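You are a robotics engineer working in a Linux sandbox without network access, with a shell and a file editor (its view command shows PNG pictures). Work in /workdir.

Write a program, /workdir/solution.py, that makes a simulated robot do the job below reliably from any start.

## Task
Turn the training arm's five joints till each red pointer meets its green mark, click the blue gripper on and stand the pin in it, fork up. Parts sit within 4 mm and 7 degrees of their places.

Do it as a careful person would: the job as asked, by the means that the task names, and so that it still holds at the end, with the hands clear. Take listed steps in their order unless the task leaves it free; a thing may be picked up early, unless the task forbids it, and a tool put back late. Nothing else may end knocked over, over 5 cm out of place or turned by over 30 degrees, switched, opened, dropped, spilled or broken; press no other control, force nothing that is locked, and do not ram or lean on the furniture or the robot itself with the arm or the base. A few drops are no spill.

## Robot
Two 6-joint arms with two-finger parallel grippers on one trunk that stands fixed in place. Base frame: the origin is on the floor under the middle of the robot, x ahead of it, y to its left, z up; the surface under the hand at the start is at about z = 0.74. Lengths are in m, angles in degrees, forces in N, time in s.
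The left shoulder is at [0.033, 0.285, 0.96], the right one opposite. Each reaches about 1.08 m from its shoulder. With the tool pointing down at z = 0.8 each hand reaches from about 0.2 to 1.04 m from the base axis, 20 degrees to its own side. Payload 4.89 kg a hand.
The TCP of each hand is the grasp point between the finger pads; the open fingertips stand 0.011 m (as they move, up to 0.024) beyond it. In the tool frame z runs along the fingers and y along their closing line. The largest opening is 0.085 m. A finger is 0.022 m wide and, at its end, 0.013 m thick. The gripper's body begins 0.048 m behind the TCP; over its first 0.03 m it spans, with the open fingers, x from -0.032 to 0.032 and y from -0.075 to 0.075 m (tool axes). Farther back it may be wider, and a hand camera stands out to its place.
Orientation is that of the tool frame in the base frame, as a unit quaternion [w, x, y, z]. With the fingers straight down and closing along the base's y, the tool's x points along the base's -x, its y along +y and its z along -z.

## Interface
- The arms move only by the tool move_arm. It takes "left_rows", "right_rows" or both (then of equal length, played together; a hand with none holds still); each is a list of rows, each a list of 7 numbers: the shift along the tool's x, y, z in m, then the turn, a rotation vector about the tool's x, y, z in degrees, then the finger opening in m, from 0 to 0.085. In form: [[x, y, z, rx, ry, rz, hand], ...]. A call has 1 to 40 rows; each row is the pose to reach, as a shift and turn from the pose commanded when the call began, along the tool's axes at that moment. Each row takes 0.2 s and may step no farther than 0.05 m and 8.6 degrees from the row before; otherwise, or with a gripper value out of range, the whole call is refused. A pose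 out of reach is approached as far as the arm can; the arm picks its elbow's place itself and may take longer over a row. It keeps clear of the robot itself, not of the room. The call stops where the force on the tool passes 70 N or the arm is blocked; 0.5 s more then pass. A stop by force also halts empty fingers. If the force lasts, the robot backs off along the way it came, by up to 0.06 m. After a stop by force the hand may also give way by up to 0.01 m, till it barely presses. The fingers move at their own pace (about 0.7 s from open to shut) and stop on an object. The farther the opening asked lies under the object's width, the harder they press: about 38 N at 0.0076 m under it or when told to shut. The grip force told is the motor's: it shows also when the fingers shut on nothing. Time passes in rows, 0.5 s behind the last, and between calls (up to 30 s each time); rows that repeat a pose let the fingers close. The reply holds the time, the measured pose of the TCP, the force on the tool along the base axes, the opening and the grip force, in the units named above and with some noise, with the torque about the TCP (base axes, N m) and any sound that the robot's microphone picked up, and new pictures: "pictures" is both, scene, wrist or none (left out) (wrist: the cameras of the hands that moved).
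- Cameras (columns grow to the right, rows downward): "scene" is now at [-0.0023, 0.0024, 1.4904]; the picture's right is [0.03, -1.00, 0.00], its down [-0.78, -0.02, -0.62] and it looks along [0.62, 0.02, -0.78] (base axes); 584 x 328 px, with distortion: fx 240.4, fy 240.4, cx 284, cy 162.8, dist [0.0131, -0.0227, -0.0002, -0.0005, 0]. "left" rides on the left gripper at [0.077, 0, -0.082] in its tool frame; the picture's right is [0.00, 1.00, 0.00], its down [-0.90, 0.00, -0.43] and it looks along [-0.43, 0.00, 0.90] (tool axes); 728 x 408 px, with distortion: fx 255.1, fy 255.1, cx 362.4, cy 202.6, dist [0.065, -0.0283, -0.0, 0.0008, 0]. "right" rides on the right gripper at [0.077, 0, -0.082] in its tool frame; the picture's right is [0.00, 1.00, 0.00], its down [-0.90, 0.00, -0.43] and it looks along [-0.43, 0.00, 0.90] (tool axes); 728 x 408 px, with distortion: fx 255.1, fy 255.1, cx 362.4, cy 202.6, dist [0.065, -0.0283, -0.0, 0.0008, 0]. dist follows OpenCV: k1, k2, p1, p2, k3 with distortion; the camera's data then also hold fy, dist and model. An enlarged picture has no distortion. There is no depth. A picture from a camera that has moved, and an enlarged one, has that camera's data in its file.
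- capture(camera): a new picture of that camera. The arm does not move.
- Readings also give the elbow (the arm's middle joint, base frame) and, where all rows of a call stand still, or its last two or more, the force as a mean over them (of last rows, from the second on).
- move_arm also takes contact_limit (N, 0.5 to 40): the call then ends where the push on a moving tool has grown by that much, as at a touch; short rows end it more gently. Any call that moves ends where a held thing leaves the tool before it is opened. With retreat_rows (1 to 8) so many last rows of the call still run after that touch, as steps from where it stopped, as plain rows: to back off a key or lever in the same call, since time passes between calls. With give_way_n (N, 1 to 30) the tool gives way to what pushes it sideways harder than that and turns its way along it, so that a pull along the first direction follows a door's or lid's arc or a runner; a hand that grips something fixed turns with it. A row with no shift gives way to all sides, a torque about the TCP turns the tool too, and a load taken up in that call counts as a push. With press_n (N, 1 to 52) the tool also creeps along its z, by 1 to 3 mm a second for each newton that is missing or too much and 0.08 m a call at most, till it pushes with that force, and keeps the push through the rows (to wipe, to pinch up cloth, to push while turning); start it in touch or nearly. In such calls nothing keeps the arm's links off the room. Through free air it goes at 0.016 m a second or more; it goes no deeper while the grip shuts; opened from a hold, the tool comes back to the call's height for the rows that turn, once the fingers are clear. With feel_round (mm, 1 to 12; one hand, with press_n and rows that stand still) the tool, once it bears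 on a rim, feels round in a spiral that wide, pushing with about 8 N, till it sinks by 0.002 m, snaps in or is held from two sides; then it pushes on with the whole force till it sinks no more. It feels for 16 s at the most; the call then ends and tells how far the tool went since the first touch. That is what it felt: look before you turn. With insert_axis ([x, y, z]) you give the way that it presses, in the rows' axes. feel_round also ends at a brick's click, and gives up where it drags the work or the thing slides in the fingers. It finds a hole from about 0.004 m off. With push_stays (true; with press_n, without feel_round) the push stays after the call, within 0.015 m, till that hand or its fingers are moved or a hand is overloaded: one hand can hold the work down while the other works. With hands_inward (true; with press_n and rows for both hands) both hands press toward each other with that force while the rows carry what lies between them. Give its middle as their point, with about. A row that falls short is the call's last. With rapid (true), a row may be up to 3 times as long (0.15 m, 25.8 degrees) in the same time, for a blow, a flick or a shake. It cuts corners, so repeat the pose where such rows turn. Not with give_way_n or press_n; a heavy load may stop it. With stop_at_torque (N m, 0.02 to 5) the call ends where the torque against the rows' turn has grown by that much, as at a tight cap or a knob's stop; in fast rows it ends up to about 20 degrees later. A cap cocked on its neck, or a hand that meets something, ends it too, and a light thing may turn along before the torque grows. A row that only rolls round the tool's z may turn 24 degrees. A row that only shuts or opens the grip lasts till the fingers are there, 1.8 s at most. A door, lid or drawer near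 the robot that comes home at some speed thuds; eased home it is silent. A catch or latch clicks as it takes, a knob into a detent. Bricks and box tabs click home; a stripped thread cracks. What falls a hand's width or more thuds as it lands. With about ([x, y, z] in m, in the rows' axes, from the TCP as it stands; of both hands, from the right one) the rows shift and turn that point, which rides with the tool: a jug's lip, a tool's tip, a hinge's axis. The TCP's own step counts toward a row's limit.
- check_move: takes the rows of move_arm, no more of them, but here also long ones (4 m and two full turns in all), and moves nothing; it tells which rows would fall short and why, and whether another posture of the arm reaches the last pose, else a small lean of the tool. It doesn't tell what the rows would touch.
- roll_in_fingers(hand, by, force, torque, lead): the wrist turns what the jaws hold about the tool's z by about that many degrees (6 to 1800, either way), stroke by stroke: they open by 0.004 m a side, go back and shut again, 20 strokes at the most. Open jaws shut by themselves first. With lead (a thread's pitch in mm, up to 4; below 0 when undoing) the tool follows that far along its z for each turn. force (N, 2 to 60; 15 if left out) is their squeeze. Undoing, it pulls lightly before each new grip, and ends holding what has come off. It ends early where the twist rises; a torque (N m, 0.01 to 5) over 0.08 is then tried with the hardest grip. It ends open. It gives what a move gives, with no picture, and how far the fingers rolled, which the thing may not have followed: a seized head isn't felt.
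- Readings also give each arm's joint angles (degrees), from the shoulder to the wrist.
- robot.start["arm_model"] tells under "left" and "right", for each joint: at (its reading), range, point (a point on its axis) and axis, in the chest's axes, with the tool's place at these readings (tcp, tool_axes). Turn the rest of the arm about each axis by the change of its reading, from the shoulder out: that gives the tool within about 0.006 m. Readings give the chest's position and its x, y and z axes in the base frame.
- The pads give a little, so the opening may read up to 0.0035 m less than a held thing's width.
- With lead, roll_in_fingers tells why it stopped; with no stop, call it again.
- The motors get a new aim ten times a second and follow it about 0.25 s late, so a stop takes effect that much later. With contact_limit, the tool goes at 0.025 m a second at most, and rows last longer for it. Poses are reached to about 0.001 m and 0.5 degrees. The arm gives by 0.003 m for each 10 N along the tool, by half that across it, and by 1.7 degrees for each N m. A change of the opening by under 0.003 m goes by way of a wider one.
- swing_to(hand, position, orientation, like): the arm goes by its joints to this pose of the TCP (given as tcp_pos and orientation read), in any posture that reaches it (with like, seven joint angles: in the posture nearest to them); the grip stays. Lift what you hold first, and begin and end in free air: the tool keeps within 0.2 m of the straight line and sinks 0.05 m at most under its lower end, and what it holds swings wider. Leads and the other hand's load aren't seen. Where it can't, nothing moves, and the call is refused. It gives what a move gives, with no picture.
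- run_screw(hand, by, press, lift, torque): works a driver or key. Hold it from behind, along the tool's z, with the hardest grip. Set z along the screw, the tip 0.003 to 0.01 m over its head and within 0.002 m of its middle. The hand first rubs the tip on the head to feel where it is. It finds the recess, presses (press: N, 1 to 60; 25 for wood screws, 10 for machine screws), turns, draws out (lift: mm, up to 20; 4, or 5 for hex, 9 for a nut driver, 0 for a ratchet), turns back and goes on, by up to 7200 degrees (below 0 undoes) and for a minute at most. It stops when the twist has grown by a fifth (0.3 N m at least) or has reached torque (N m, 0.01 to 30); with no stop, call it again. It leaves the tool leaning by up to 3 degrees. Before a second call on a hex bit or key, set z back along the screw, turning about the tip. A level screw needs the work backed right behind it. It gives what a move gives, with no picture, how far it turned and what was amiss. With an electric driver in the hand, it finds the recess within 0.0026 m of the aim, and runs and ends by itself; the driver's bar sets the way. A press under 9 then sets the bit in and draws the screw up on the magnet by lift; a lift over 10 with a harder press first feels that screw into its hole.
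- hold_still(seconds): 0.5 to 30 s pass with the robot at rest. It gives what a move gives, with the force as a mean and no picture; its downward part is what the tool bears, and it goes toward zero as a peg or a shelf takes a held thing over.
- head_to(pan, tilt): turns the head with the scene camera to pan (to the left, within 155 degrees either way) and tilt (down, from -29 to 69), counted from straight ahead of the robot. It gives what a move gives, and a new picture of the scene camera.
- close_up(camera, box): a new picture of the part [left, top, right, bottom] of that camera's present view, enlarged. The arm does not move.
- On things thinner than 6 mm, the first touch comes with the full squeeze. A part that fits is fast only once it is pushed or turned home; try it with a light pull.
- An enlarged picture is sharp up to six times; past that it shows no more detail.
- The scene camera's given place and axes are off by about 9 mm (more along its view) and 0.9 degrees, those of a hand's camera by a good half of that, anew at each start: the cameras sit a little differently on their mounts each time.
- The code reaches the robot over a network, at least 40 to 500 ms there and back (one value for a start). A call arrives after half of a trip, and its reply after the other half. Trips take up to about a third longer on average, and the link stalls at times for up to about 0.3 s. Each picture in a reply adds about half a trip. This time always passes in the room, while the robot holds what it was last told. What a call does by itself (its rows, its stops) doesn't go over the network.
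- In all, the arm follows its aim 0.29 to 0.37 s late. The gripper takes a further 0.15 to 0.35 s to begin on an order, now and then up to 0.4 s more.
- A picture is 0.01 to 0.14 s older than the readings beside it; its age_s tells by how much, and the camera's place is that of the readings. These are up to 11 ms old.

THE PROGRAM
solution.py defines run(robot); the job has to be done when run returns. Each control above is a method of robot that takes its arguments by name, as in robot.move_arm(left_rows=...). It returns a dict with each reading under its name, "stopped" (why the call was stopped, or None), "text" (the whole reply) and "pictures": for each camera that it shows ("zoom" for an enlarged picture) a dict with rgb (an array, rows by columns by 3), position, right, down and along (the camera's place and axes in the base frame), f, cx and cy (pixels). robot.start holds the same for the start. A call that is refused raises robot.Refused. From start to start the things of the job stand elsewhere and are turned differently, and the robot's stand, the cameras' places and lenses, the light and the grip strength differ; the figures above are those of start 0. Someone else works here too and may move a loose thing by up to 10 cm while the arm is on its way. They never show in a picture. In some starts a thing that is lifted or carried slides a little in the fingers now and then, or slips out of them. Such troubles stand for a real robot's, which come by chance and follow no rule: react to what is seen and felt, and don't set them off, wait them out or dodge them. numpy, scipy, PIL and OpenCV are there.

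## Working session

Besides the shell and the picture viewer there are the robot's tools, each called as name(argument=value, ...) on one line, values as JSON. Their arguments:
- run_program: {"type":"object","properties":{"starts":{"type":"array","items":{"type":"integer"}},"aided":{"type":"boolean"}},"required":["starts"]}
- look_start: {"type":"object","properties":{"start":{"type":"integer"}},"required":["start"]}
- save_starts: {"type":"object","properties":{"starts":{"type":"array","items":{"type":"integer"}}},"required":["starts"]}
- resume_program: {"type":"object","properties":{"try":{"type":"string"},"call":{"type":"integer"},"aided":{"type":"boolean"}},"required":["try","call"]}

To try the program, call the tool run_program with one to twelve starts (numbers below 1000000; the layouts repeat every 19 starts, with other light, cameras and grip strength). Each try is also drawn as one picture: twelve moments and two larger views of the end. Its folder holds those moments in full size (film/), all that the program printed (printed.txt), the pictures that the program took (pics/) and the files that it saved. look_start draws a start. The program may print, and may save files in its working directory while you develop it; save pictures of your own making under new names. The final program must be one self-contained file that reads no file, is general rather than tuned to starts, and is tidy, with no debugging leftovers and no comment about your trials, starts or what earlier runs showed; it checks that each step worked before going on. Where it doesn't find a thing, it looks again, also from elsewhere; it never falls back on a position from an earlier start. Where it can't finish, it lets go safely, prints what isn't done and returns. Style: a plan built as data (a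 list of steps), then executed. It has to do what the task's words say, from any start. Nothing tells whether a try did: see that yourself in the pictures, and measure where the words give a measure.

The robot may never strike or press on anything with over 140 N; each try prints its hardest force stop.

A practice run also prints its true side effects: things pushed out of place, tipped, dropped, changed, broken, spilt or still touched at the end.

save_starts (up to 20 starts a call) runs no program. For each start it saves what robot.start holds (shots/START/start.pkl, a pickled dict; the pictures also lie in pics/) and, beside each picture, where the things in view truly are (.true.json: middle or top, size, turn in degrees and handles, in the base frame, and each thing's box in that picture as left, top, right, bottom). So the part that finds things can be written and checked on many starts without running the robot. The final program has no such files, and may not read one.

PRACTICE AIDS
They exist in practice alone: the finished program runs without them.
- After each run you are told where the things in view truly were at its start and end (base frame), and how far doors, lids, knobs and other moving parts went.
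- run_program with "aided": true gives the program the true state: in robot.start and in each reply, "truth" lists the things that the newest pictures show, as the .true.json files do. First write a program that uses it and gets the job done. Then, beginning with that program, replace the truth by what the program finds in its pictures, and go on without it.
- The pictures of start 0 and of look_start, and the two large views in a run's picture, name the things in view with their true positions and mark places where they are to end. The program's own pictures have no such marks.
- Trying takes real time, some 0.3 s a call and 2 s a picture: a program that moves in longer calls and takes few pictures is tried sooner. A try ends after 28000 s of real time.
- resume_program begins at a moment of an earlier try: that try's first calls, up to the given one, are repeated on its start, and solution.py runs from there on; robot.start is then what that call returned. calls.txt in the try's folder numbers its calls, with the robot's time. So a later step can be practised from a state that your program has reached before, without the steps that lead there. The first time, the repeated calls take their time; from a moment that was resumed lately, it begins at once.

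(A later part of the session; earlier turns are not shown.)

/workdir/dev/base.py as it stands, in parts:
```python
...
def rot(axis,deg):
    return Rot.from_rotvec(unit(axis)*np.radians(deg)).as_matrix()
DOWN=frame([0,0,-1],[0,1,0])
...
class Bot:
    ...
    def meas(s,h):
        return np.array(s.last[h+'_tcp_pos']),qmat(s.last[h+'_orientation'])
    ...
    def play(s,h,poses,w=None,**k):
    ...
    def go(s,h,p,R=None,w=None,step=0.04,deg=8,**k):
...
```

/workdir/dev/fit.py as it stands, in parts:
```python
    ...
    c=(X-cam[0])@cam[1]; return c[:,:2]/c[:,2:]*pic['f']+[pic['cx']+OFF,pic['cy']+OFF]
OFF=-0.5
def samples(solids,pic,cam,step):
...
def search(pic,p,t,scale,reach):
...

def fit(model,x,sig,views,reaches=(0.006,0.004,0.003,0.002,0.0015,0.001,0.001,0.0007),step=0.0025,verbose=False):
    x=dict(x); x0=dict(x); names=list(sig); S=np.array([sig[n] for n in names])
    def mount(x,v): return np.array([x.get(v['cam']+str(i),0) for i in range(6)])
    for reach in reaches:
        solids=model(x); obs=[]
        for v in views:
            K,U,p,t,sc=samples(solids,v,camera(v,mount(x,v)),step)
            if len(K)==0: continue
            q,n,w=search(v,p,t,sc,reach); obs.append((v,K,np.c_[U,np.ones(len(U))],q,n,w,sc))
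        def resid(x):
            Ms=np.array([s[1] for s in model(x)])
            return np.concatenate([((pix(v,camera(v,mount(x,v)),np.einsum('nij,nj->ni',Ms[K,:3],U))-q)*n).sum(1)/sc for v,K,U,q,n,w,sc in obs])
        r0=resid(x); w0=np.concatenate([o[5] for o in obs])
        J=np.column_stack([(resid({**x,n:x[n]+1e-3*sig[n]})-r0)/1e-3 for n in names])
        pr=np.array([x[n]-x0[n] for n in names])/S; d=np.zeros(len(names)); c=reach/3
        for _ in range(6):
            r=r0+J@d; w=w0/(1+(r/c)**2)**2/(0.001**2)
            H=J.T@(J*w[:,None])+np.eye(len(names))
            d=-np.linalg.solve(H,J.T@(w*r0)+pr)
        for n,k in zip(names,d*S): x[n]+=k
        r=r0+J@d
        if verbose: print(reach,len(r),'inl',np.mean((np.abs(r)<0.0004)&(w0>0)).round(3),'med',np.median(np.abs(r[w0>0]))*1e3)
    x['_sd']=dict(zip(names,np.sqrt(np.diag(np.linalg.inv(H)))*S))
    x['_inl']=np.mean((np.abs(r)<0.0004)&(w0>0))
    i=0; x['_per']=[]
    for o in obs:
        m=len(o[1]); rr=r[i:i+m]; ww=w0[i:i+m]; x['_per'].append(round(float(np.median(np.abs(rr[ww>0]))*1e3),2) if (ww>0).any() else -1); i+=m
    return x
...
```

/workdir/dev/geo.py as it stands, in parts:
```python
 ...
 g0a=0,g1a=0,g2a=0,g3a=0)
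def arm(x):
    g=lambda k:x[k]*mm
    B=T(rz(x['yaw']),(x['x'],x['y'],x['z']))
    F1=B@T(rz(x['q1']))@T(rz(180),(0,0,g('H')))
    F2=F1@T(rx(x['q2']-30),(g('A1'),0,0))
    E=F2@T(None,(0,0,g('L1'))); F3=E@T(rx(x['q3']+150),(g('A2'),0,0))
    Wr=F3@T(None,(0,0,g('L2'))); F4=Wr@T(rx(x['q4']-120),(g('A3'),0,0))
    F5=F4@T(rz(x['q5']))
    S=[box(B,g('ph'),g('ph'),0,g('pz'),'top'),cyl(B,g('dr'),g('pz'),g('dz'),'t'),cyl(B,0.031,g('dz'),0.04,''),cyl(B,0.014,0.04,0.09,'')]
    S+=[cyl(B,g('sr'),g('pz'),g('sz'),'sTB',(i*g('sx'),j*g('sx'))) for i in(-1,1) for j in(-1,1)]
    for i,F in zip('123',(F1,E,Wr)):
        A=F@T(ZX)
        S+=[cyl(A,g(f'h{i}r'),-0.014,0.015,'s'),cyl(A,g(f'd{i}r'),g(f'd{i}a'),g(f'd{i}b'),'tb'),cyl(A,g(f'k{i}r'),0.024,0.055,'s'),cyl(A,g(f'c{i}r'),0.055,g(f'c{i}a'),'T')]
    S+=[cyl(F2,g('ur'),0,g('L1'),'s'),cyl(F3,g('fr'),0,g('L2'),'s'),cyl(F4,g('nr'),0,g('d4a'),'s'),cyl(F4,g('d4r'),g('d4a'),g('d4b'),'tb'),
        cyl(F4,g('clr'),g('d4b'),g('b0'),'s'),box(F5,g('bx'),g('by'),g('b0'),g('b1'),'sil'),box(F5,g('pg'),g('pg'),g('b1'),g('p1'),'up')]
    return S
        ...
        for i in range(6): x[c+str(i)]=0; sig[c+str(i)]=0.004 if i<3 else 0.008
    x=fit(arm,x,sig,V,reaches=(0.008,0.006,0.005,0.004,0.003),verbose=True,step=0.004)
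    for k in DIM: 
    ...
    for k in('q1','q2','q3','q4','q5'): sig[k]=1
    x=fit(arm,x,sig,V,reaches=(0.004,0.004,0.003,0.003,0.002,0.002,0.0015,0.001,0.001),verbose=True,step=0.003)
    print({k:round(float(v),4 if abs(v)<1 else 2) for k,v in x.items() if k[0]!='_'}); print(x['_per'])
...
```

View /workdir/pics/a.png

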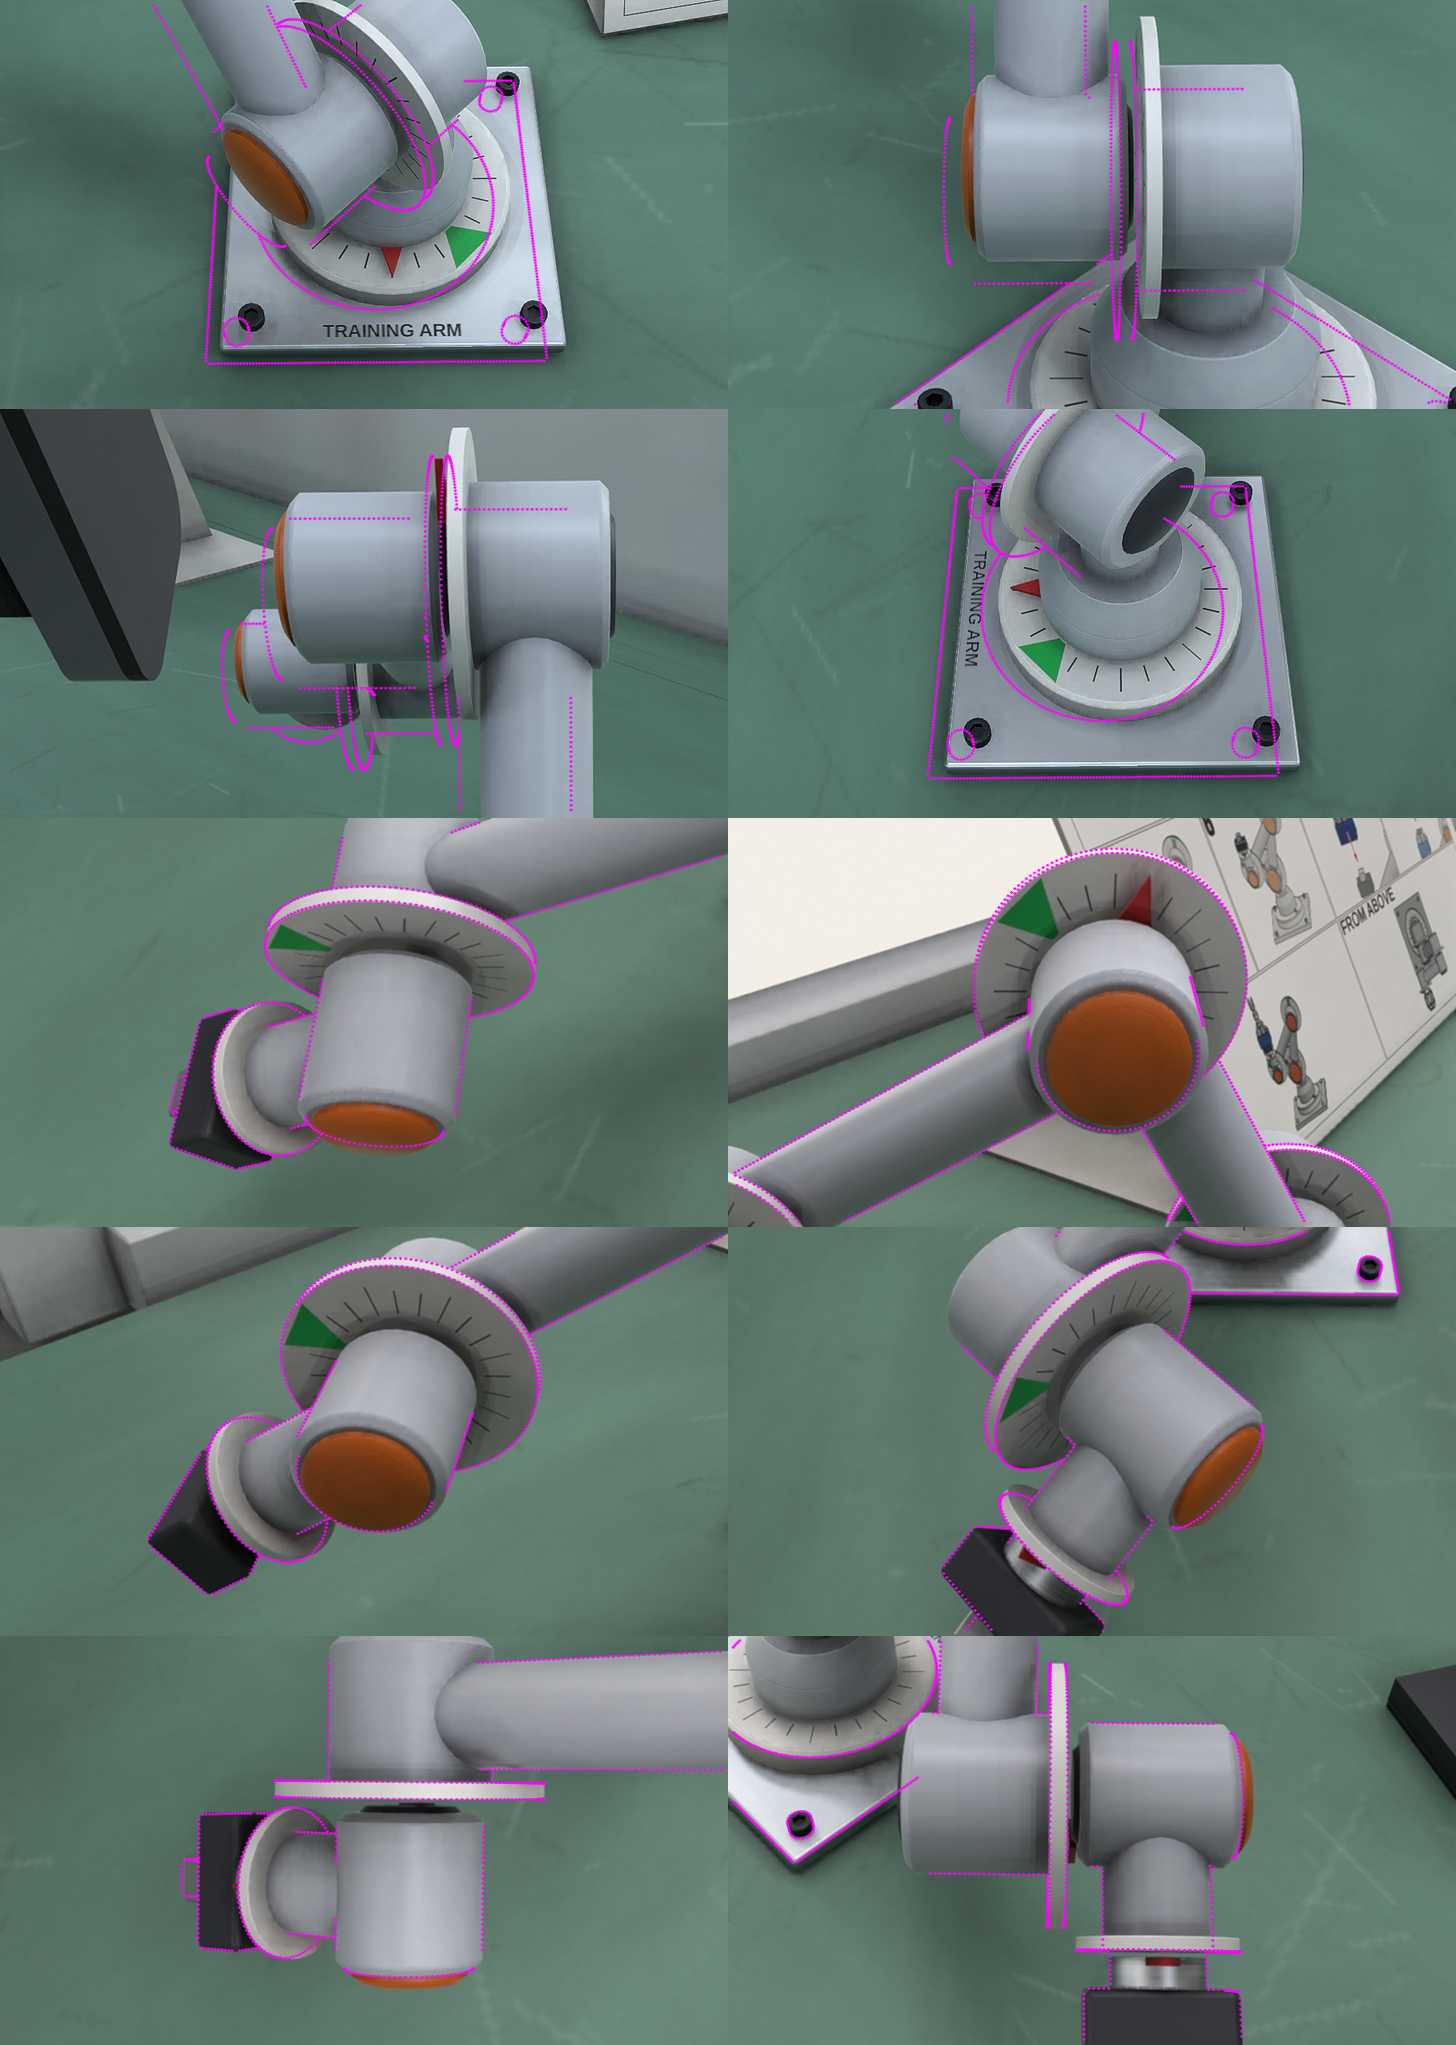

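```bash
cd /workdir; python3 - <<'E'
s=open('dev/fit.py').read()
s=s.replace("def fit(model","""def best_shift(pic,p,t,span):
    k=max(1,int(span/24)); img=cv2.GaussianBlur(np.sqrt(pic['rgb'].astype(np.float32)*255),(0,0),0.8*k+0.5)
    gx,gy=(cv2.Sobel(img,-1,*d)*k/4 for d in((1,0),(0,1)))
    ten=np.dstack([(gx*gx).sum(2),(gy*gy).sum(2),2*(gx*gy).sum(2)]); ten/=(ten[...,:1]+ten[...,1:2]+15**2)
    i=np.linspace(0,len(p)-1,min(len(p),250)).astype(int); p,t=p[i],t[i]
    o=np.arange(-24,25)*float(k); o=o[np.abs(o)<=span]; O=np.stack(np.meshgrid(o,o),-1).reshape(-1,2)
    q=(p[None]+O[:,None]).astype(np.float32)
    v=cv2.remap(ten,q[...,0],q[...,1],cv2.INTER_LINEAR)
    nx,ny=-t[:,1],t[:,0]
    score=(v[...,0]*(nx*nx-ny*ny)+v[...,1]*(ny*ny-nx*nx)+2*v[...,2]*nx*ny).mean(1)
    return O[score.argmax()],score.max()
def fit(model""")
s=s.replace("            q,n,w=search(v,p,t,sc,reach)","            if reach>0.005: p=p+best_shift(v,p,t,reach*np.median(sc))[0]\n            q,n,w=search(v,p,t,sc,min(reach,0.003))")
s=s.replace("c=reach/3","c=reach/2 if reach>0.005 else reach/3")
open('dev/fit.py','w').write(s)
s=open('dev/geo.py').read()
s=s.replace("reaches=(0.008,0.006,0.005,0.004,0.003)","reaches=(0.015,0.008,0.004,0.003)")
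s=s.replace("def arm(x):","""DIM.update({'ph': 64.35, 'pz': 8.23, 'sx': 52.9, 'sr': 4.63, 'sz': 13.65, 'dr': 47.86, 'dz': 21, 'h1r': 24.98, 'd1r': 36.78, 'd1a': 15.16, 'd1b': 18.83, 'k1r': 22.97, 'c1r': 18.03, 'c1a': 59.88, 'ur': 13.94, 'h2r': 22.02, 'd2r': 33.89, 'd2a': 15.14, 'd2b': 18.65, 'k2r': 19.97, 'c2r': 17, 'c2a': 59.5, 'fr': 11.95, 'h3r': 18.93, 'd3r': 30.88, 'd3a': 14.9, 'd3b': 18.49, 'k3r': 16.92, 'c3r': 14.77, 'c3a': 59.5, 'nr': 12.47, 'd4r': 18.46, 'd4a': 33, 'd4b': 35.92, 'clr': 10.78, 'bx': 9.82, 'by': 16.46, 'b0': 44.44, 'b1': 57.07, 'pg': 4.58, 'p1': 68.09})
def arm(x):""")
s=s.replace("reaches=(0.004,0.004,0.003,0.003,0.002,0.002,0.0015,0.001,0.001)","reaches=(0.003,0.002,0.002,0.0015,0.001,0.001,0.0007)")
open('dev/geo.py','w').write(s)
E
time python3 dev/geo.py; sed -i 's/^OFF=-0.5/OFF=0.0/' dev/fit.py; python3 dev/geo.py | tail -3;  sed -i 's/^OFF=0.0/OFF=-0.5/' dev/fit.py
```

```text
0.015 8083 inl 0.48 med 0.38609638498628013
0.008 8041 inl 0.681 med 0.2258208819123682
0.004 8047 inl 0.71 med 0.2043599087527468
0.003 8043 inl 0.712 med 0.20293754017257673
0.003 10483 inl 0.796 med 0.14739991929742735
0.002 10462 inl 0.823 med 0.134930068834112
0.002 10471 inl 0.825 med 0.13260808104203944
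0.0015 10463 inl 0.837 med 0.12551658578803704
0.001 10462 inl 0.839 med 0.11508961655662134
0.001 10463 inl 0.838 med 0.11365174634615054
0.0007 10459 inl 0.835 med 0.1046507250815485
{'ph': 64.45, 'pz': 8.16, 'sx': 52.98, 'sr': 4.66, 'sz': 13.65, 'dr': 47.85, 'dz': 20.0, 'h1r': 25.04, 'h1a': -16.0, 'd1r': 36.8, 'd1a': 15.06, 'd1b': 18.66, 'k1r': 22.92, 'c1r': 17.86, 'c1a': 59.96, 'ur': 13.95, 'h2r': 21.89, 'd2r': 33.87, 'd2a': 15.14, 'd2b': 18.68, 'k2r': 20.0, 'c2r': 17.82, 'c2a': 58.19, 'fr': 11.97, 'h3r': 18.94, 'd3r': 30.89, 'd3a': 14.87, 'd3b': 18.43, 'k3r': 16.97, 'c3r': 11.77, 'c3a': 60.86, 'nr': 12.48, 'd4r': 18.49, 'd4a': 32.87, 'd4b': 35.87, 'clr': 10.9, 'bx': 9.76, 'by': 16.51, 'b0': 44.37, 'b1': 57.3, 'pg': 5.17, 'p1': 67.71, 'L1': 119.92, 'L2': 119.79, 'H': 95.87, 'A1': 40.07, 'A2': 40.09, 'A3': 39.92, 'g0a': 0.0, 'g1a': 0.0, 'g2a': 0.0, 'g3a': 0.0, 'x': 0.6557, 'y': -0.0099, 'z': 0.7397, 'yaw': 0.1793, 'q1': -45.1, 'q2': 59.98, 'q3': -59.96, 'q4': 120.02, 'q5': 89.93, 'left0': 0.0028, 'left1': 0.0014, 'left2': 0.005, 'left3': -0.0008, 'left4': 0.0078, 'left5': -0.009, 'right0': 0.0066, 'right1': -0.0066, 'right2': -0.0024, 'right3': 0.0024, 'right4': 0.0096, 'right5': 0.0075}
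[0.16, 0.11, 0.09, 0.14, 0.12, 0.14, 0.06, 0.07, 0.11, 0.08, 0.2, 0.12, 0.11, 0.15, 0.21, 0.17, 0.1, 0.09, 0.07, 0.11, 0.18, 0.24, 0.12, 0.13, 0.17, 0.1, 0.14, 0.16, 0.08, 0.09, 0.07, 0.03, 0.08, 0.08, 0.07, 0.09]
0.0007 10463 inl 0.835 med 0.10594680877814308
{'ph': 64.43, 'pz': 8.15, 'sx': 52.97, 'sr': 4.66, 'sz': 13.65, 'dr': 47.84, 'dz': 19.98, 'h1r': 25.04, 'h1a': -16.0, 'd1r': 36.8, 'd1a': 15.07, 'd1b': 18.67, 'k1r': 22.92, 'c1r': 17.87, 'c1a': 59.96, 'ur': 13.95, 'h2r': 21.89, 'd2r': 33.86, 'd2a': 15.12, 'd2b': 18.67, 'k2r': 19.99, 'c2r': 17.81, 'c2a': 58.18, 'fr': 11.96, 'h3r': 18.94, 'd3r': 30.89, 'd3a': 14.87, 'd3b': 18.44, 'k3r': 16.97, 'c3r': 11.79, 'c3a': 60.87, 'nr': 12.48, 'd4r': 18.5, 'd4a': 32.87, 'd4b': 35.87, 'clr': 10.89, 'bx': 9.77, 'by': 16.49, 'b0': 44.36, 'b1': 57.29, 'pg': 5.16, 'p1': 67.72, 'L1': 119.93, 'L2': 119.78, 'H': 95.89, 'A1': 40.08, 'A2': 40.09, 'A3': 39.92, 'g0a': 0.0, 'g1a': 0.0, 'g2a': 0.0, 'g3a': 0.0, 'x': 0.6557, 'y': -0.0099, 'z': 0.7397, 'yaw': 0.1873, 'q1': -45.11, 'q2': 59.98, 'q3': -59.96, 'q4': 120.01, 'q5': 89.92, 'left0': 0.0029, 'left1': 0.0014, 'left2': 0.005, 'left3': -0.0011, 'left4': 0.008, 'left5': -0.0091, 'right0': 0.0067, 'right1': -0.0065, 'right2': -0.0024, 'right3': 0.0023, 'right4': 0.0099, 'right5': 0.0075}
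[0.15, 0.1, 0.09, 0.15, 0.12, 0.13, 0.07, 0.07, 0.11, 0.1, 0.22, 0.16, 0.12, 0.11, 0.2, 0.14, 0.1, 0.07, 0.07, 0.1, 0.19, 0.21, 0.12, 0.12, 0.17, 0.14, 0.14, 0.15, 0.08, 0.09, 0.08, 0.04, 0.08, 0.07, 0.07, 0.08]
real	0m17.832s
user	0m17.936s
sys	0m1.601s
```

```bash
cd /workdir; cat > dev/g2.py <<'E'
import sys; sys.path.insert(0,'dev')
from geo import *
V=pickle.load(open('runs/005_start0/views.pkl','rb'))
for i,v in enumerate(V): v['cam']='right' if i<16 else 'left'
X=pickle.load(open('dev/x.pkl','rb'))
np.set_printoptions(precision=2,suppress=True,linewidth=200)
for c,VV in(('right',V[:16]),('left',V[16:])):
    sig=dict(x=0.005,y=0.005,z=0.005,yaw=1,q1=1,q2=1,q3=1,q4=1)
    for i in range(6): sig[c+str(i)]=0.004 if i<3 else 0.008
    x=fit(arm,X,sig,VV,reaches=(0.002,0.0015,0.001,0.0007),step=0.003)
    print({k:round(float(x[k]),4) for k in sig},x['_per'],x['_inl'])
    # each hand pose on its own
    for j in range(0,len(VV),4):
        y=fit(arm,x,dict(x=0.005,y=0.005,z=0.005,yaw=1),VV[j:j+4],reaches=(0.002,0.001,0.0007),step=0.003)
        print(np.array([y['x']-0.655,y['y']+0.01,y['z']-0.74])*1e3,round(y['yaw'],2),y['_per'])
E
python3 dev/g2.py
```

```text
{'x': 0.6557, 'y': -0.0098, 'z': 0.7393, 'yaw': 0.0842, 'q1': -45.1315, 'q2': 60.066, 'q3': -59.9302, 'q4': 119.8567, 'right0': 0.0072, 'right1': -0.0061, 'right2': -0.0019, 'right3': 0.0044, 'right4': 0.0081, 'right5': 0.0085} [0.11, 0.09, 0.06, 0.06, 0.16, 0.12, 0.08, 0.08, 0.11, 0.09, 0.2, 0.13, 0.08, 0.1, 0.11, 0.1] 0.8661400512382579
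[ 0.7   0.23 -0.6 ] 0.06 [0.1, 0.1, 0.05, 0.05]
[ 0.5  -0.02 -0.54] 0.07 [0.05, 0.06, 0.05, 0.07]
[ 0.6   0.24 -0.64] 0.1 [0.08, 0.07, 0.1, 0.09]
[ 0.74  0.27 -0.9 ] 0.1 [0.07, 0.07, 0.07, 0.07]
{'x': 0.6551, 'y': -0.01, 'z': 0.7403, 'yaw': -0.1293, 'q1': -45.0499, 'q2': 60.0909, 'q3': -60.0252, 'q4': 120.0195, 'left0': 0.0039, 'left1': 0.0014, 'left2': 0.0046, 'left3': -0.0016, 'left4': 0.0044, 'left5': -0.0055} [0.09, 0.07, 0.06, 0.08, 0.13, 0.13, 0.13, 0.11, 0.1, 0.07, 0.1, 0.1, 0.07, 0.09, 0.05, 0.04, 0.08, 0.07, 0.06, 0.08] 0.8503295178633368
[0.17 0.07 0.29] -0.1 [0.08, 0.06, 0.07, 0.06]
[ 0.05 -0.01  0.4 ] -0.12 [0.14, 0.11, 0.11, 0.1]
[0.18 0.09 0.41] -0.14 [0.1, 0.07, 0.08, 0.1]
[ 0.18 -0.02  0.07] -0.11 [0.07, 0.08, 0.06, 0.04]
[0.15 0.06 0.29] -0.13 [0.07, 0.06, 0.06, 0.08]
```

```bash
cd /workdir; cat > dev/e4.py <<'E'
def T(R=None,p=(0,0,0)):
    M=np.eye(4); M[:3,3]=p
    if R is not None: M[:3,:3]=R
    return M
rz=lambda d:rot([0,0,1],d)
rx=lambda d:rot([1,0,0],d)
def frames(base,q):
    B=T(None,base); F1=B@T(rz(q[0]+180),(0,0,0.0955)); F2=F1@T(rx(q[1]-30),(0.04,0,0))
    E=F2@T(None,(0,0,0.12)); F3=E@T(rx(q[2]+150),(0.04,0,0)); W=F3@T(None,(0,0,0.12)); F4=W@T(rx(q[3]-120),(0.04,0,0)); F5=F4@T(rz(q[4]))
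    return F1,F2,F3,F4,F5
NAMES=['turret','upper link','forearm','wrist','flange']
def truth(robot):
    r=robot.capture(camera='scene'); t={k['name']:k for k in r['truth']}
    print('TRUE',[t.get('training arm '+n,{}).get('now') for n in NAMES]); return t
def show(r,h,tag=''):
    snd=[l for l in r['text'].split('\n') if 'sound' in l or 'heard' in l]
    print(tag,r[h+'_tcp_pos'],'F',r[h+'_contact_force'],'M',r[h+'_moment'],r[h+'_width'],r[h+'_grip_force'],snd,r['stopped'] or '')
def settle(b,h,p,R):
    for i in range(2):
        q,Q=b.meas(h); b.p[h],b.R[h]=q,Q
        b.play(h,[(p,R)])
    b.p[h],b.R[h]=p,R
def stroke(b,h,base,q,j,to,link,point,tool_at_start,width,opening,n):
    F=frames(base,q)[link]; p=(F@np.r_[point,1])[:3]; R=tool_at_start
    G=np.linalg.inv(F)@T(R,p)
    b.go(h,p-R[:,2]*0.08,R,opening); b.go(h,p,R,contact_limit=10); show(b.last,h,'in')
    settle(b,h,p,R); show(b.last,h,'settled')
    b.play(h,[(p,R)],width-0.008); show(b.last,h,'grip')
    for a in np.linspace(q[j],to,n+1)[1:]:
        q[j]=a; M=frames(base,q)[link]@G
        b.go(h,M[:3,3],M[:3,:3],deg=3); show(b.last,h,f'{a:.0f}')
    truth(b.r)
    b.play(h,[(b.p[h],b.R[h])],opening); show(b.last,h,'open')
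    b.go(h,b.p[h]-b.R[h][:,2]*0.08)
    truth(b.r)
def run(robot):
    b=Bot(robot); h='right'
    base=np.array([0.6557,-0.0098,0.7393]); q=[-45,60,-60,120,90]
    b.go('left',[0.4,0.45,1.1])
    stroke(b,h,base,q,0,0,1,(-0.002,0,0.125),rz(-45)@rx(-30)@DOWN,0.044,0.065,9)
    stroke(b,h,base,q,1,0,1,(-0.002,0,0.125),rx(-30)@DOWN,0.044,0.065,12)
    stroke(b,h,base,q,2,0,2,(0,0.005,0.062),rx(30)@rz(-90)@DOWN,0.024,0.04,12)
    stroke(b,h,base,q,3,60,3,(0,0.008,0.053),rx(-30)@rz(-90)@DOWN,0.033,0.05,6)
    stroke(b,h,base,q,3,0,3,(0,0.004,0.062),rx(-30)@rz(-90)@DOWN,0.033,0.05,6)
    stroke(b,h,base,q,4,0,4,(0,0,0.067),DOWN,0.02,0.04,9)
    pickle.dump((b.p,b.R),open('state.pkl','wb'))
E
cat dev/base.py dev/e4.py > solution.py
```

```text
(no output)
```

run_program(starts=[0], aided=true)

```text
start 0: the program crashed; ended at 7 s after 4 calls; force stops 0; side effects: none; picture: runs/006_start0/film.png
truly, at the start (base frame, m): sample clevis pin middle [0.475, 0.222, 0.778], turned -94.0 degrees; blue gripper middle [0.587, -0.254, 0.759], turned -133.0 degrees; training arm forearm middle [0.677, 0.128, 0.908], turned to -60.0 degrees (shut -60.0, open 0.0); training arm wrist middle [0.69, 0.196, 0.875], turned to 120.0 degrees (shut 120.0, open 0.0); training arm upper link middle [0.647, 0.041, 0.888], turned to 60.0 degrees (shut 60.0, open 0.0); training arm flange middle [0.717, 0.222, 0.854], turned to 90.0 degrees (shut 90.0, open 0.0); black pin block middle [0.475, 0.222, 0.749], turned -118.0 degrees; leaflet middle [0.872, -0.298, 0.873], turned -79.0 degrees; training arm turret middle [0.654, -0.009, 0.807], turned to -45.0 degrees (shut -45.0, open 0.0)
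truly, at the end (base frame, m): sample clevis pin middle [0.475, 0.222, 0.778], turned -94.0 degrees; blue gripper middle [0.587, -0.254, 0.759], turned -133.0 degrees; training arm upper link middle [0.647, 0.041, 0.888], turned to 60.0 degrees (shut 60.0, open 0.0); training arm forearm middle [0.677, 0.128, 0.908], turned to -60.0 degrees (shut -60.0, open 0.0); training arm turret middle [0.654, -0.009, 0.807], turned to -45.0 degrees (shut -45.0, open 0.0); training arm wrist middle [0.69, 0.196, 0.875], turned to 120.0 degrees (shut 120.0, open 0.0); training arm flange middle [0.717, 0.222, 0.854], turned to 90.0 degrees (shut 90.0, open 0.0); black pin block middle [0.475, 0.222, 0.749], turned -118.0 degrees; leaflet middle [0.872, -0.298, 0.873], turned -79.0 degrees
truly, parts that move: training arm forearm turns from -60 (shut) to 0 (open) degrees: -60 at the start, -60 to -60 on the way, -60 at the end; training arm wrist turns from 120 (shut) to 0 (open) degrees: 120 at the start, 120 to 120 on the way, 120 at the end; training arm upper link turns from 60 (shut) to 0 (open) degrees: 60 at the start, 60 to 60 on the way, 60 at the end; training arm flange turns from 90 (shut) to 0 (open) degrees: 90 at the start, 90 to 90 on the way, 90 at the end; training arm turret turns from -45 (shut) to 0 (open) degrees: -45 at the start, -45 to -45 on the way, -45 at the end
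off by right 0.0868 t: 4.9
left_tcp_pos: [0.399, 0.4474, 1.1002]
left_orientation: [0.0, -0.001, 1.0, 0.0]
left_contact_force: [-0.7, 0.3, -1.3]
left_moment: [0.01, -0.01, -0.02]
left_width: 0.0851
left_grip_force: 0.1
l
off by right 0.0805 t: 6.5
left_tcp_pos: [0.3991, 0.4473, 1.1002]
left_orientation: [0.0, 0.0, 1.0, 0.0]
left_contact_force: [0.4, 0.0, -0.6]
left_moment: [-0.01, -0.01, 0.02]
left_width: 0.0851
left_grip_force: 0.1
left
in [0.6881, 0.0148, 1.007] F [-0.1, 0.0, 0.5] M [-0.01, -0.06, 0.0] 0.0652 0.0 [] 
Traceback (most recent call last):
  File "solution.py", line 107, in run
    stroke(b,h,base,q,0,0,1,(-0.002,0,0.125),rz(-45)@rx(-30)@DOWN,0.044,0.065,9)
    ~~~~~~^^^^^^^^^^^^^^^^^^^^^^^^^^^^^^^^^^^^^^^^^^^^^^^^^^^^^^^^^^^^^^^^^^^^^^
  File "solution.py", line 94, in stroke
    settle(b,h,p,R); show(b.last,h,'settled')
    ~~~~~~^^^^^^^^^
  File "solution.py", line 88, in settle
    b.play(h,[(p,R)])
    ~~~~~~^^^^^^^^^^^
  File "solution.py", line 34, in play
    s.last=s.r.move_arm(**{h+'_rows':s.rows(h,ch,w)},**k)
           ~~~~~~~~~~~~^^^^^^^^^^^^^^^^^^^^^^^^^^^^^^^^^^
Refused: row 1 steps farther than a row can; nothing moved
```

```bash
cd /workdir; cat > dev/t2.py <<'E'
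import sys; sys.path.insert(0,'dev')
from base import *; from kin import *
exec(open('dev/e4.py').read().split('NAMES')[0])
st=pickle.load(open('shots/0/start.pkl','rb'))
K={h:Kin(st,h) for h in('left','right')}
np.set_printoptions(precision=0,suppress=True,linewidth=200)
L=[(0.455,-0.11),(0.505,-0.06),(0.555,-0.16),(0.605,-0.01),(0.655,-0.01),(0.805,-0.16)]
def test(name,q,j,to,link,point,R):
    for h in K:
        s=''
        for xy in L:
            base=np.array([*xy,0.74]); qq=list(q); F=frames(base,qq)[link]; p=(F@np.r_[point,1])[:3]; G=np.linalg.inv(F)@T(R,p)
            Q=[];good=True
            for a in(q[j],to):
                qq[j]=a; M=frames(base,qq)[link]@G
                for back in(0,0.06):
                    sol,ok=K[h].ik(M[:3,3]-M[:3,2]*back,M[:3,:3]); good&=ok; Q.append(sol)
            Q=np.array(Q); s+=(f' e{Q[:,2].min():3.0f}-{Q[:,2].max():3.0f} w{Q[:,3].max():3.0f} |' if good else '     xxxx      |')
        print(name.ljust(22),h.ljust(5),s)
print(L)
for b in(0,-15): test(f'turret b={b}',[-45,60,-60,120,90],0,0,1,(0,0,0.125),rz(-45)@rx(-b)@DOWN)
for b in(30,15,0): test(f'shoulder b={b}',[0,60,-60,120,90],1,0,1,(0,0,0.125),rx(-b)@DOWN)
for b in(-30,-45): test(f'elbow b={b}',[0,0,-60,120,90],2,0,2,(0,0.005,0.062),rx(-b)@rz(-90)@DOWN)
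for b in(30,15): test(f'wrist1 b={b}',[0,0,0,120,90],3,60,3,(0,0.008,0.053),rx(-b)@rz(-90)@DOWN)
for b in(30,45): test(f'wrist2 b={b}',[0,0,0,60,90],3,0,3,(0,0.004,0.062),rx(-b)@rz(-90)@DOWN)
test('flange',[0,0,0,0,90],4,0,4,(0,0,0.067),DOWN)
test('pin',[0,0,0,0,0],4,0,4,(0,0,0.16),DOWN)
E
python3 dev/t2.py
```

```text
[(0.455, -0.11), (0.505, -0.06), (0.555, -0.16), (0.605, -0.01), (0.655, -0.01), (0.805, -0.16)]
turret b=0             left   e 90-101 w117 | e 90-101 w118 | e 70- 82 w111 | e 81- 94 w116 | e 72- 86 w113 |     xxxx      |
turret b=0             right  e 99-112 w120 | e 87-101 w118 | e 91-105 w119 | e 65- 81 w111 | e 55- 73 w108 | e 37- 62 w104 |
turret b=-15           left   e 83- 95 w118 | e 85- 97 w121 | e 61- 75 w112 | e 79- 90 w121 | e 71- 82 w119 |     xxxx      |
turret b=-15           right  e114-120 w140 | e103-109 w137 | e107-112 w137 | e 84- 91 w131 | e 76- 83 w127 | e 63- 69 w120 |
shoulder b=30          left   e 36-119 w145 | e 44-118 w140 |     xxxx      | e 40-108 w132 | e 26-100 w129 |     xxxx      |
shoulder b=30          right  e 86-134 w124 | e 72-126 w131 | e 83-122 w121 | e 46-109 w131 | e 34-101 w128 | e 30- 80 w111 |
shoulder b=15          left       xxxx      | e 13-110 w129 |     xxxx      |     xxxx      |     xxxx      |     xxxx      |
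shoulder b=15          right  e 97-138 w120 | e 84-131 w132 | e 92-124 w115 | e 62-114 w136 | e 53-106 w133 | e 45- 82 w108 |
shoulder b=0           left       xxxx      |     xxxx      |     xxxx      |     xxxx      |     xxxx      |     xxxx      |
shoulder b=0           right  e107-140 w120 | e 96-134 w128 | e100-125 w119 | e 76-118 w140 | e 68-110 w136 | e 56- 83 w104 |
elbow b=-30            left   e 54-118 w154 | e 60-118 w150 | e 14-101 w147 | e 57-110 w142 | e 48-103 w138 |     xxxx      |
elbow b=-30            right  e103-134 w125 | e 91-125 w131 | e 99-124 w120 | e 70-109 w131 | e 63-102 w129 | e 59- 84 w112 |
elbow b=-45            left   e 32-108 w137 | e 43-109 w135 |     xxxx      | e 42-103 w131 | e 30- 96 w128 |     xxxx      |
elbow b=-45            right  e112-140 w124 | e101-132 w137 | e107-128 w118 | e 82-116 w140 | e 75-108 w137 | e 67- 88 w112 |
wrist1 b=30            left   e 84-136 w164 | e 88-135 w158 | e 65-120 w158 | e 86-126 w148 | e 80-119 w145 |     xxxx      |
wrist1 b=30            right  e 95-137 w151 | e 82-126 w151 | e 94-129 w142 | e 60-109 w146 | e 53-103 w142 | e 56- 91 w127 |
wrist1 b=15            left   e 71-127 w149 | e 77-128 w146 | e 48-111 w143 | e 76-120 w141 | e 69-113 w138 |     xxxx      |
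wrist1 b=15            right  e107-144 w163 | e 95-135 w167 | e104-135 w148 | e 76-118 w161 | e 69-111 w157 | e 68- 96 w132 |
wrist2 b=30            left   e 72-133 w153 | e 78-132 w147 | e 50-117 w149 | e 76-123 w139 | e 69-116 w136 |     xxxx      |
wrist2 b=30            right  e 91-139 w139 | e 77-129 w143 | e 90-130 w132 | e 55-112 w141 | e 47-106 w138 | e 51- 92 w122 |
wrist2 b=45            left   e 86-142 w170 | e 90-139 w158 | e 68-126 w165 | e 87-129 w144 | e 80-121 w141 |     xxxx      |
wrist2 b=45            right  e 79-131 w131 | e 64-121 w132 | e 79-124 w127 | e 35-104 w129 | e 21- 98 w126 | e 36- 87 w117 |
flange                 left   e100-105 w118 | e102-107 w119 | e 83- 88 w114 | e 97-103 w118 | e 91- 96 w116 | e 40- 48 w 97 |
flange                 right  e116-122 w120 | e106-111 w119 | e111-117 w120 | e 89- 94 w115 | e 82- 88 w113 | e 75- 80 w111 |
pin                    left   e 89- 96 w105 | e 91- 98 w105 | e 72- 79 w101 | e 86- 94 w104 | e 80- 87 w103 | e 17- 34 w 83 |
pin                    right  e104-112 w105 | e 95-102 w105 | e100-107 w105 | e 78- 85 w103 | e 71- 79 w101 | e 63- 71 w 98 |
```

```bash
cd /workdir; sed -i 's/rz(-45)@rx(-30)@DOWN,0.044/rz(-45)@rx(15)@DOWN,0.044/; s/(-0.002,0,0.125),rx(-30)@DOWN/(-0.002,0,0.125),rx(-15)@DOWN/' dev/e4.py; cat dev/base.py dev/e4.py > solution.py
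```

```text
(no output)
```

run_program(starts=[0], aided=true)

```text
start 0: the program ran to its end; ended at 149 s after 109 calls; force stops 1, the hardest at 73 N; side effects: none; picture: runs/007_start0/film.png
truly, at the start (base frame, m): sample clevis pin middle [0.475, 0.222, 0.778], turned -94.0 degrees; blue gripper middle [0.587, -0.254, 0.759], turned -133.0 degrees; training arm forearm middle [0.677, 0.128, 0.908], turned to -60.0 degrees (shut -60.0, open 0.0); training arm wrist middle [0.69, 0.196, 0.875], turned to 120.0 degrees (shut 120.0, open 0.0); training arm upper link middle [0.647, 0.041, 0.888], turned to 60.0 degrees (shut 60.0, open 0.0); training arm flange middle [0.717, 0.222, 0.854], turned to 90.0 degrees (shut 90.0, open 0.0); black pin block middle [0.475, 0.222, 0.749], turned -118.0 degrees; leaflet middle [0.872, -0.298, 0.873], turned -79.0 degrees; training arm turret middle [0.654, -0.009, 0.807], turned to -45.0 degrees (shut -45.0, open 0.0)
truly, at the end (base frame, m): sample clevis pin middle [0.475, 0.222, 0.778], turned -94.0 degrees; blue gripper middle [0.587, -0.254, 0.759], turned -133.0 degrees; training arm flange middle [0.535, 0.036, 0.929], turned to 0.9 degrees (shut 90.0, open 0.0); training arm forearm middle [0.573, -0.016, 0.908], turned to 0.2 degrees (shut -60.0, open 0.0); training arm wrist middle [0.535, 0.035, 0.886], turned to 0.3 degrees (shut 120.0, open 0.0); training arm upper link middle [0.613, -0.04, 0.888], turned to -0.1 degrees (shut 60.0, open 0.0); training arm turret middle [0.654, -0.01, 0.807], turned to -0.7 degrees (shut -45.0, open 0.0); black pin block middle [0.475, 0.222, 0.749], turned -118.0 degrees
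truly, parts that move: training arm forearm turns from -60 (shut) to 0 (open) degrees: -60 at the start, -60 to 0.2 on the way, 0.2 at the end; training arm wrist turns from 120 (shut) to 0 (open) degrees: 120 at the start, 0.3 to 120.2 on the way, 0.3 at the end; training arm upper link turns from 60 (shut) to 0 (open) degrees: 60 at the start, -0.2 to 62 on the way, -0.1 at the end; training arm flange turns from 90 (shut) to 0 (open) degrees: 90 at the start, 0.9 to 90.2 on the way, 0.9 at the end; training arm turret turns from -45 (shut) to 0 (open) degrees: -45 at the start, -49.6 to 2.6 on the way, -0.7 at the end
37.2 ['heard: click'] 
60 [0.5349, 0.0775, 0.9123] F [-3.0, 3.5, -1.9] M [0.07, -0.04, 0.21] 0.034 37.0 ['heard: click'] 
TRUE [0.0, -0.1, -0.5, 60.3, 89.8]
open [0.536, 0.0766, 0.9131] F [-0.4, 0.7, 0.6] M [-0.01, -0.04, 0.02] 0.0497 0.0 [] 
TRUE [0.0, -0.1, -0.5, 60.2, 89.7]
in [0.5373, 0.0855, 0.9144] F [0.1, 0.3, -0.4] M [0.0, 0.0, 0.03] 0.0497 0.1 [] 
settled [0.5351, 0.0859, 0.9133] F [0.5, -0.3, -0.5] M [-0.03, -0.03, -0.01] 0.0497 0.2 [] 
grip [0.535, 0.0859, 0.9133] F [0.5, -0.3, 0.4] M [0.07, -0.1, 0.04] 0.0339 32.0 [] 
50 [0.5352, 0.0802, 0.9205] F [-0.3, -0.7, -1.4] M [-0.07, -0.14, -0.02] 0.0339 32.3 [] 
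40 [0.5352, 0.0724, 0.9278] F [-0.7, 1.7, -1.6] M [0.15, -0.15, 0.32] 0.0339 32.5 ['heard: click'] 
30 [0.535, 0.0633, 0.9334] F [0.0, 3.1, -2.5] M [0.14, -0.28, 0.31] 0.0339 32.9 [] 
20 [0.5347, 0.0531, 0.9377] F [-0.6, 4.0, -2.4] M [0.2, -0.16, 0.28] 0.0339 32.3 ['heard: click'] 
10 [0.5346, 0.0422, 0.9402] F [-2.3, 2.3, -1.2] M [0.05, -0.2, 0.08] 0.0339 32.5 ['heard: click'] 
0 [0.5348, 0.032, 0.9408] F [0.5, 1.0, -2.3] M [-0.02, 0.1, 0.05] 0.0339 32.3 [] 
TRUE [0.4, -0.2, -0.4, 2.5, 89.5]
open [0.5348, 0.0321, 0.9409] F [-0.2, -0.1, -0.6] M [-0.02, 0.04, 0.01] 0.0504 0.1 [] 
TRUE [0.3, -0.2, -0.4, 2.4, 89.6]
in [0.5335, 0.035, 0.9466] F [0.9, -0.8, 0.2] M [-0.01, -0.02, -0.01] 0.0408 0.0 [] 
settled [0.5357, 0.0342, 0.9457] F [-0.4, -0.1, 0.3] M [-0.02, 0.0, -0.04] 0.0408 0.0 [] 
grip [0.5357, 0.0344, 0.9458] F [-2.1, 0.5, 0.7] M [0.0, -0.01, 0.0] 0.0211 30.5 [] 
80 [0.5357, 0.0343, 0.9457] F [-0.5, -0.2, 1.7] M [-0.02, -0.06, 0.07] 0.0211 30.4 [] 
70 [0.5357, 0.0343, 0.9455] F [-0.4, 0.3, 3.0] M [-0.04, 0.02, 0.02] 0.0211 30.3 ['heard: click'] 
60 [0.5358, 0.0339, 0.9453] F [0.1, 0.2, 2.0] M [0.08, -0.26, 0.04] 0.0211 37.1 ['heard: click'] 
50 [0.5356, 0.0336, 0.9454] F [3.3, -0.1, 2.9] M [-0.09, 0.38, 0.05] 0.0211 37.2 [] 
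40 [0.5357, 0.0339, 0.9453] F [-0.6, -0.9, 0.5] M [0.09, -0.2, -0.02] 0.0211 37.3 ['heard: click, click'] 
30 [0.5357, 0.0339, 0.9453] F [-1.0, 0.3, 2.1] M [0.06, -0.28, 0.02] 0.0211 37.4 ['heard: click'] 
20 [0.5356, 0.0339, 0.9453] F [-0.3, -0.4, -0.2] M [0.17, -0.37, 0.01] 0.0211 37.2 [] 
10 [0.5355, 0.034, 0.9453] F [-0.1, -0.9, 3.4] M [-0.1, 0.49, 0.07] 0.0211 37.5 ['heard: click'] 
0 [0.5355, 0.0344, 0.9452] F [-0.7, -0.2, 3.9] M [-0.06, 0.02, 0.0] 0.0207 37.7 [] 
TRUE [-0.7, -0.1, 0.2, 0.3, 1.0]
open [0.5355, 0.0344, 0.9452] F [0.9, -0.1, 0.1] M [0.0, -0.01, 0.05] 0.0405 0.1 [] 
TRUE [-0.7, -0.1, 0.2, 0.3, 0.9]
```

```bash
cd /workdir; head -62 runs/007_start0/printed.txt | cut -c1-170
```

```text
in [0.6718, 0.0601, 0.9441] F [-1.4, -1.1, 3.4] M [-0.1, 0.05, 0.0] 0.0656 1.7 [] 
settled [0.6728, 0.061, 0.9432] F [-2.9, -3.6, 4.1] M [-0.16, 0.12, 0.0] 0.0657 3.1 [] 
grip [0.6736, 0.0581, 0.9451] F [-2.0, -10.6, 8.7] M [-0.64, 0.58, -0.22] 0.0525 37.5 [] 
off by right 0.0038 t: 13.2
left_tcp_pos: [0.3992, 0.447, 1.1002]
left_orientation: [0.0, 0.0, 1.0, 0.0]
left_contact_force: [-1.1, 0.1, -0.2]
left_moment: [0.01, -0.02, -0.01]
left_width: 0.0851
left_grip_force: 0.0
lef
-40 [0.6678, 0.0595, 0.9452] F [-2.0, -10.6, 8.1] M [-0.81, 0.61, -0.28] 0.0525 37.4 ['heard: click'] 
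off by right 0.0036 t: 14.3
left_tcp_pos: [0.3992, 0.4466, 1.1001]
left_orientation: [0.0, 0.0, 1.0, 0.0]
left_contact_force: [0.5, -0.3, 1.0]
left_moment: [-0.01, 0.01, 0.0]
left_width: 0.0851
left_grip_force: 0.1
left_
-35 [0.661, 0.0603, 0.9451] F [-3.6, -18.4, 11.6] M [-1.59, 0.86, -0.26] 0.0525 37.4 [] 
off by right 0.004 t: 15.4
left_tcp_pos: [0.3991, 0.4465, 1.1002]
left_orientation: [0.0, 0.0, 1.0, 0.0]
left_contact_force: [0.2, 0.2, 0.7]
left_moment: [-0.02, -0.01, 0.0]
left_width: 0.0851
left_grip_force: 0.0
left_
-30 [0.6554, 0.0604, 0.9455] F [-2.0, -24.9, 16.1] M [-1.75, 0.79, -0.32] 0.0525 37.9 [] 
off by right 0.004 t: 16.6
left_tcp_pos: [0.3992, 0.4462, 1.1003]
left_orientation: [0.0, 0.0, 1.0, 0.0]
left_contact_force: [0.0, -0.1, -0.4]
left_moment: [0.01, 0.0, 0.04]
left_width: 0.0851
left_grip_force: 0.1
left_
-25 [0.649, 0.0602, 0.9457] F [3.5, -33.8, 20.8] M [-1.85, 0.6, -0.12] 0.0527 38.3 ['heard: click'] 
off by right 0.0042 t: 17.7
left_tcp_pos: [0.3988, 0.4465, 1.1011]
left_orientation: [0.0, 0.0, 1.0, 0.001]
left_contact_force: [-0.1, -0.2, -0.2]
left_moment: [0.02, 0.01, 0.02]
left_width: 0.0851
left_grip_force: 0.1
l
-20 [0.6431, 0.0594, 0.9459] F [5.3, -35.4, 24.5] M [-1.8, 0.49, -0.3] 0.0527 37.5 [] 
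off by right 0.0044 t: 18.8
left_tcp_pos: [0.3988, 0.4463, 1.1012]
left_orientation: [0.0, 0.0, 1.0, 0.001]
left_contact_force: [-0.9, 0.4, -1.0]
left_moment: [-0.02, -0.02, 0.0]
left_width: 0.0851
left_grip_force: 0.1
l
-15 [0.638, 0.0587, 0.9459] F [11.2, -44.6, 30.1] M [-1.79, 0.34, -0.19] 0.0527 37.7 [] 
off by right 0.0037 t: 19.9
left_tcp_pos: [0.399, 0.4462, 1.1012]
left_orientation: [0.0, 0.0, 1.0, 0.001]
left_contact_force: [0.0, -0.3, -0.1]
left_moment: [0.0, 0.01, 0.02]
```

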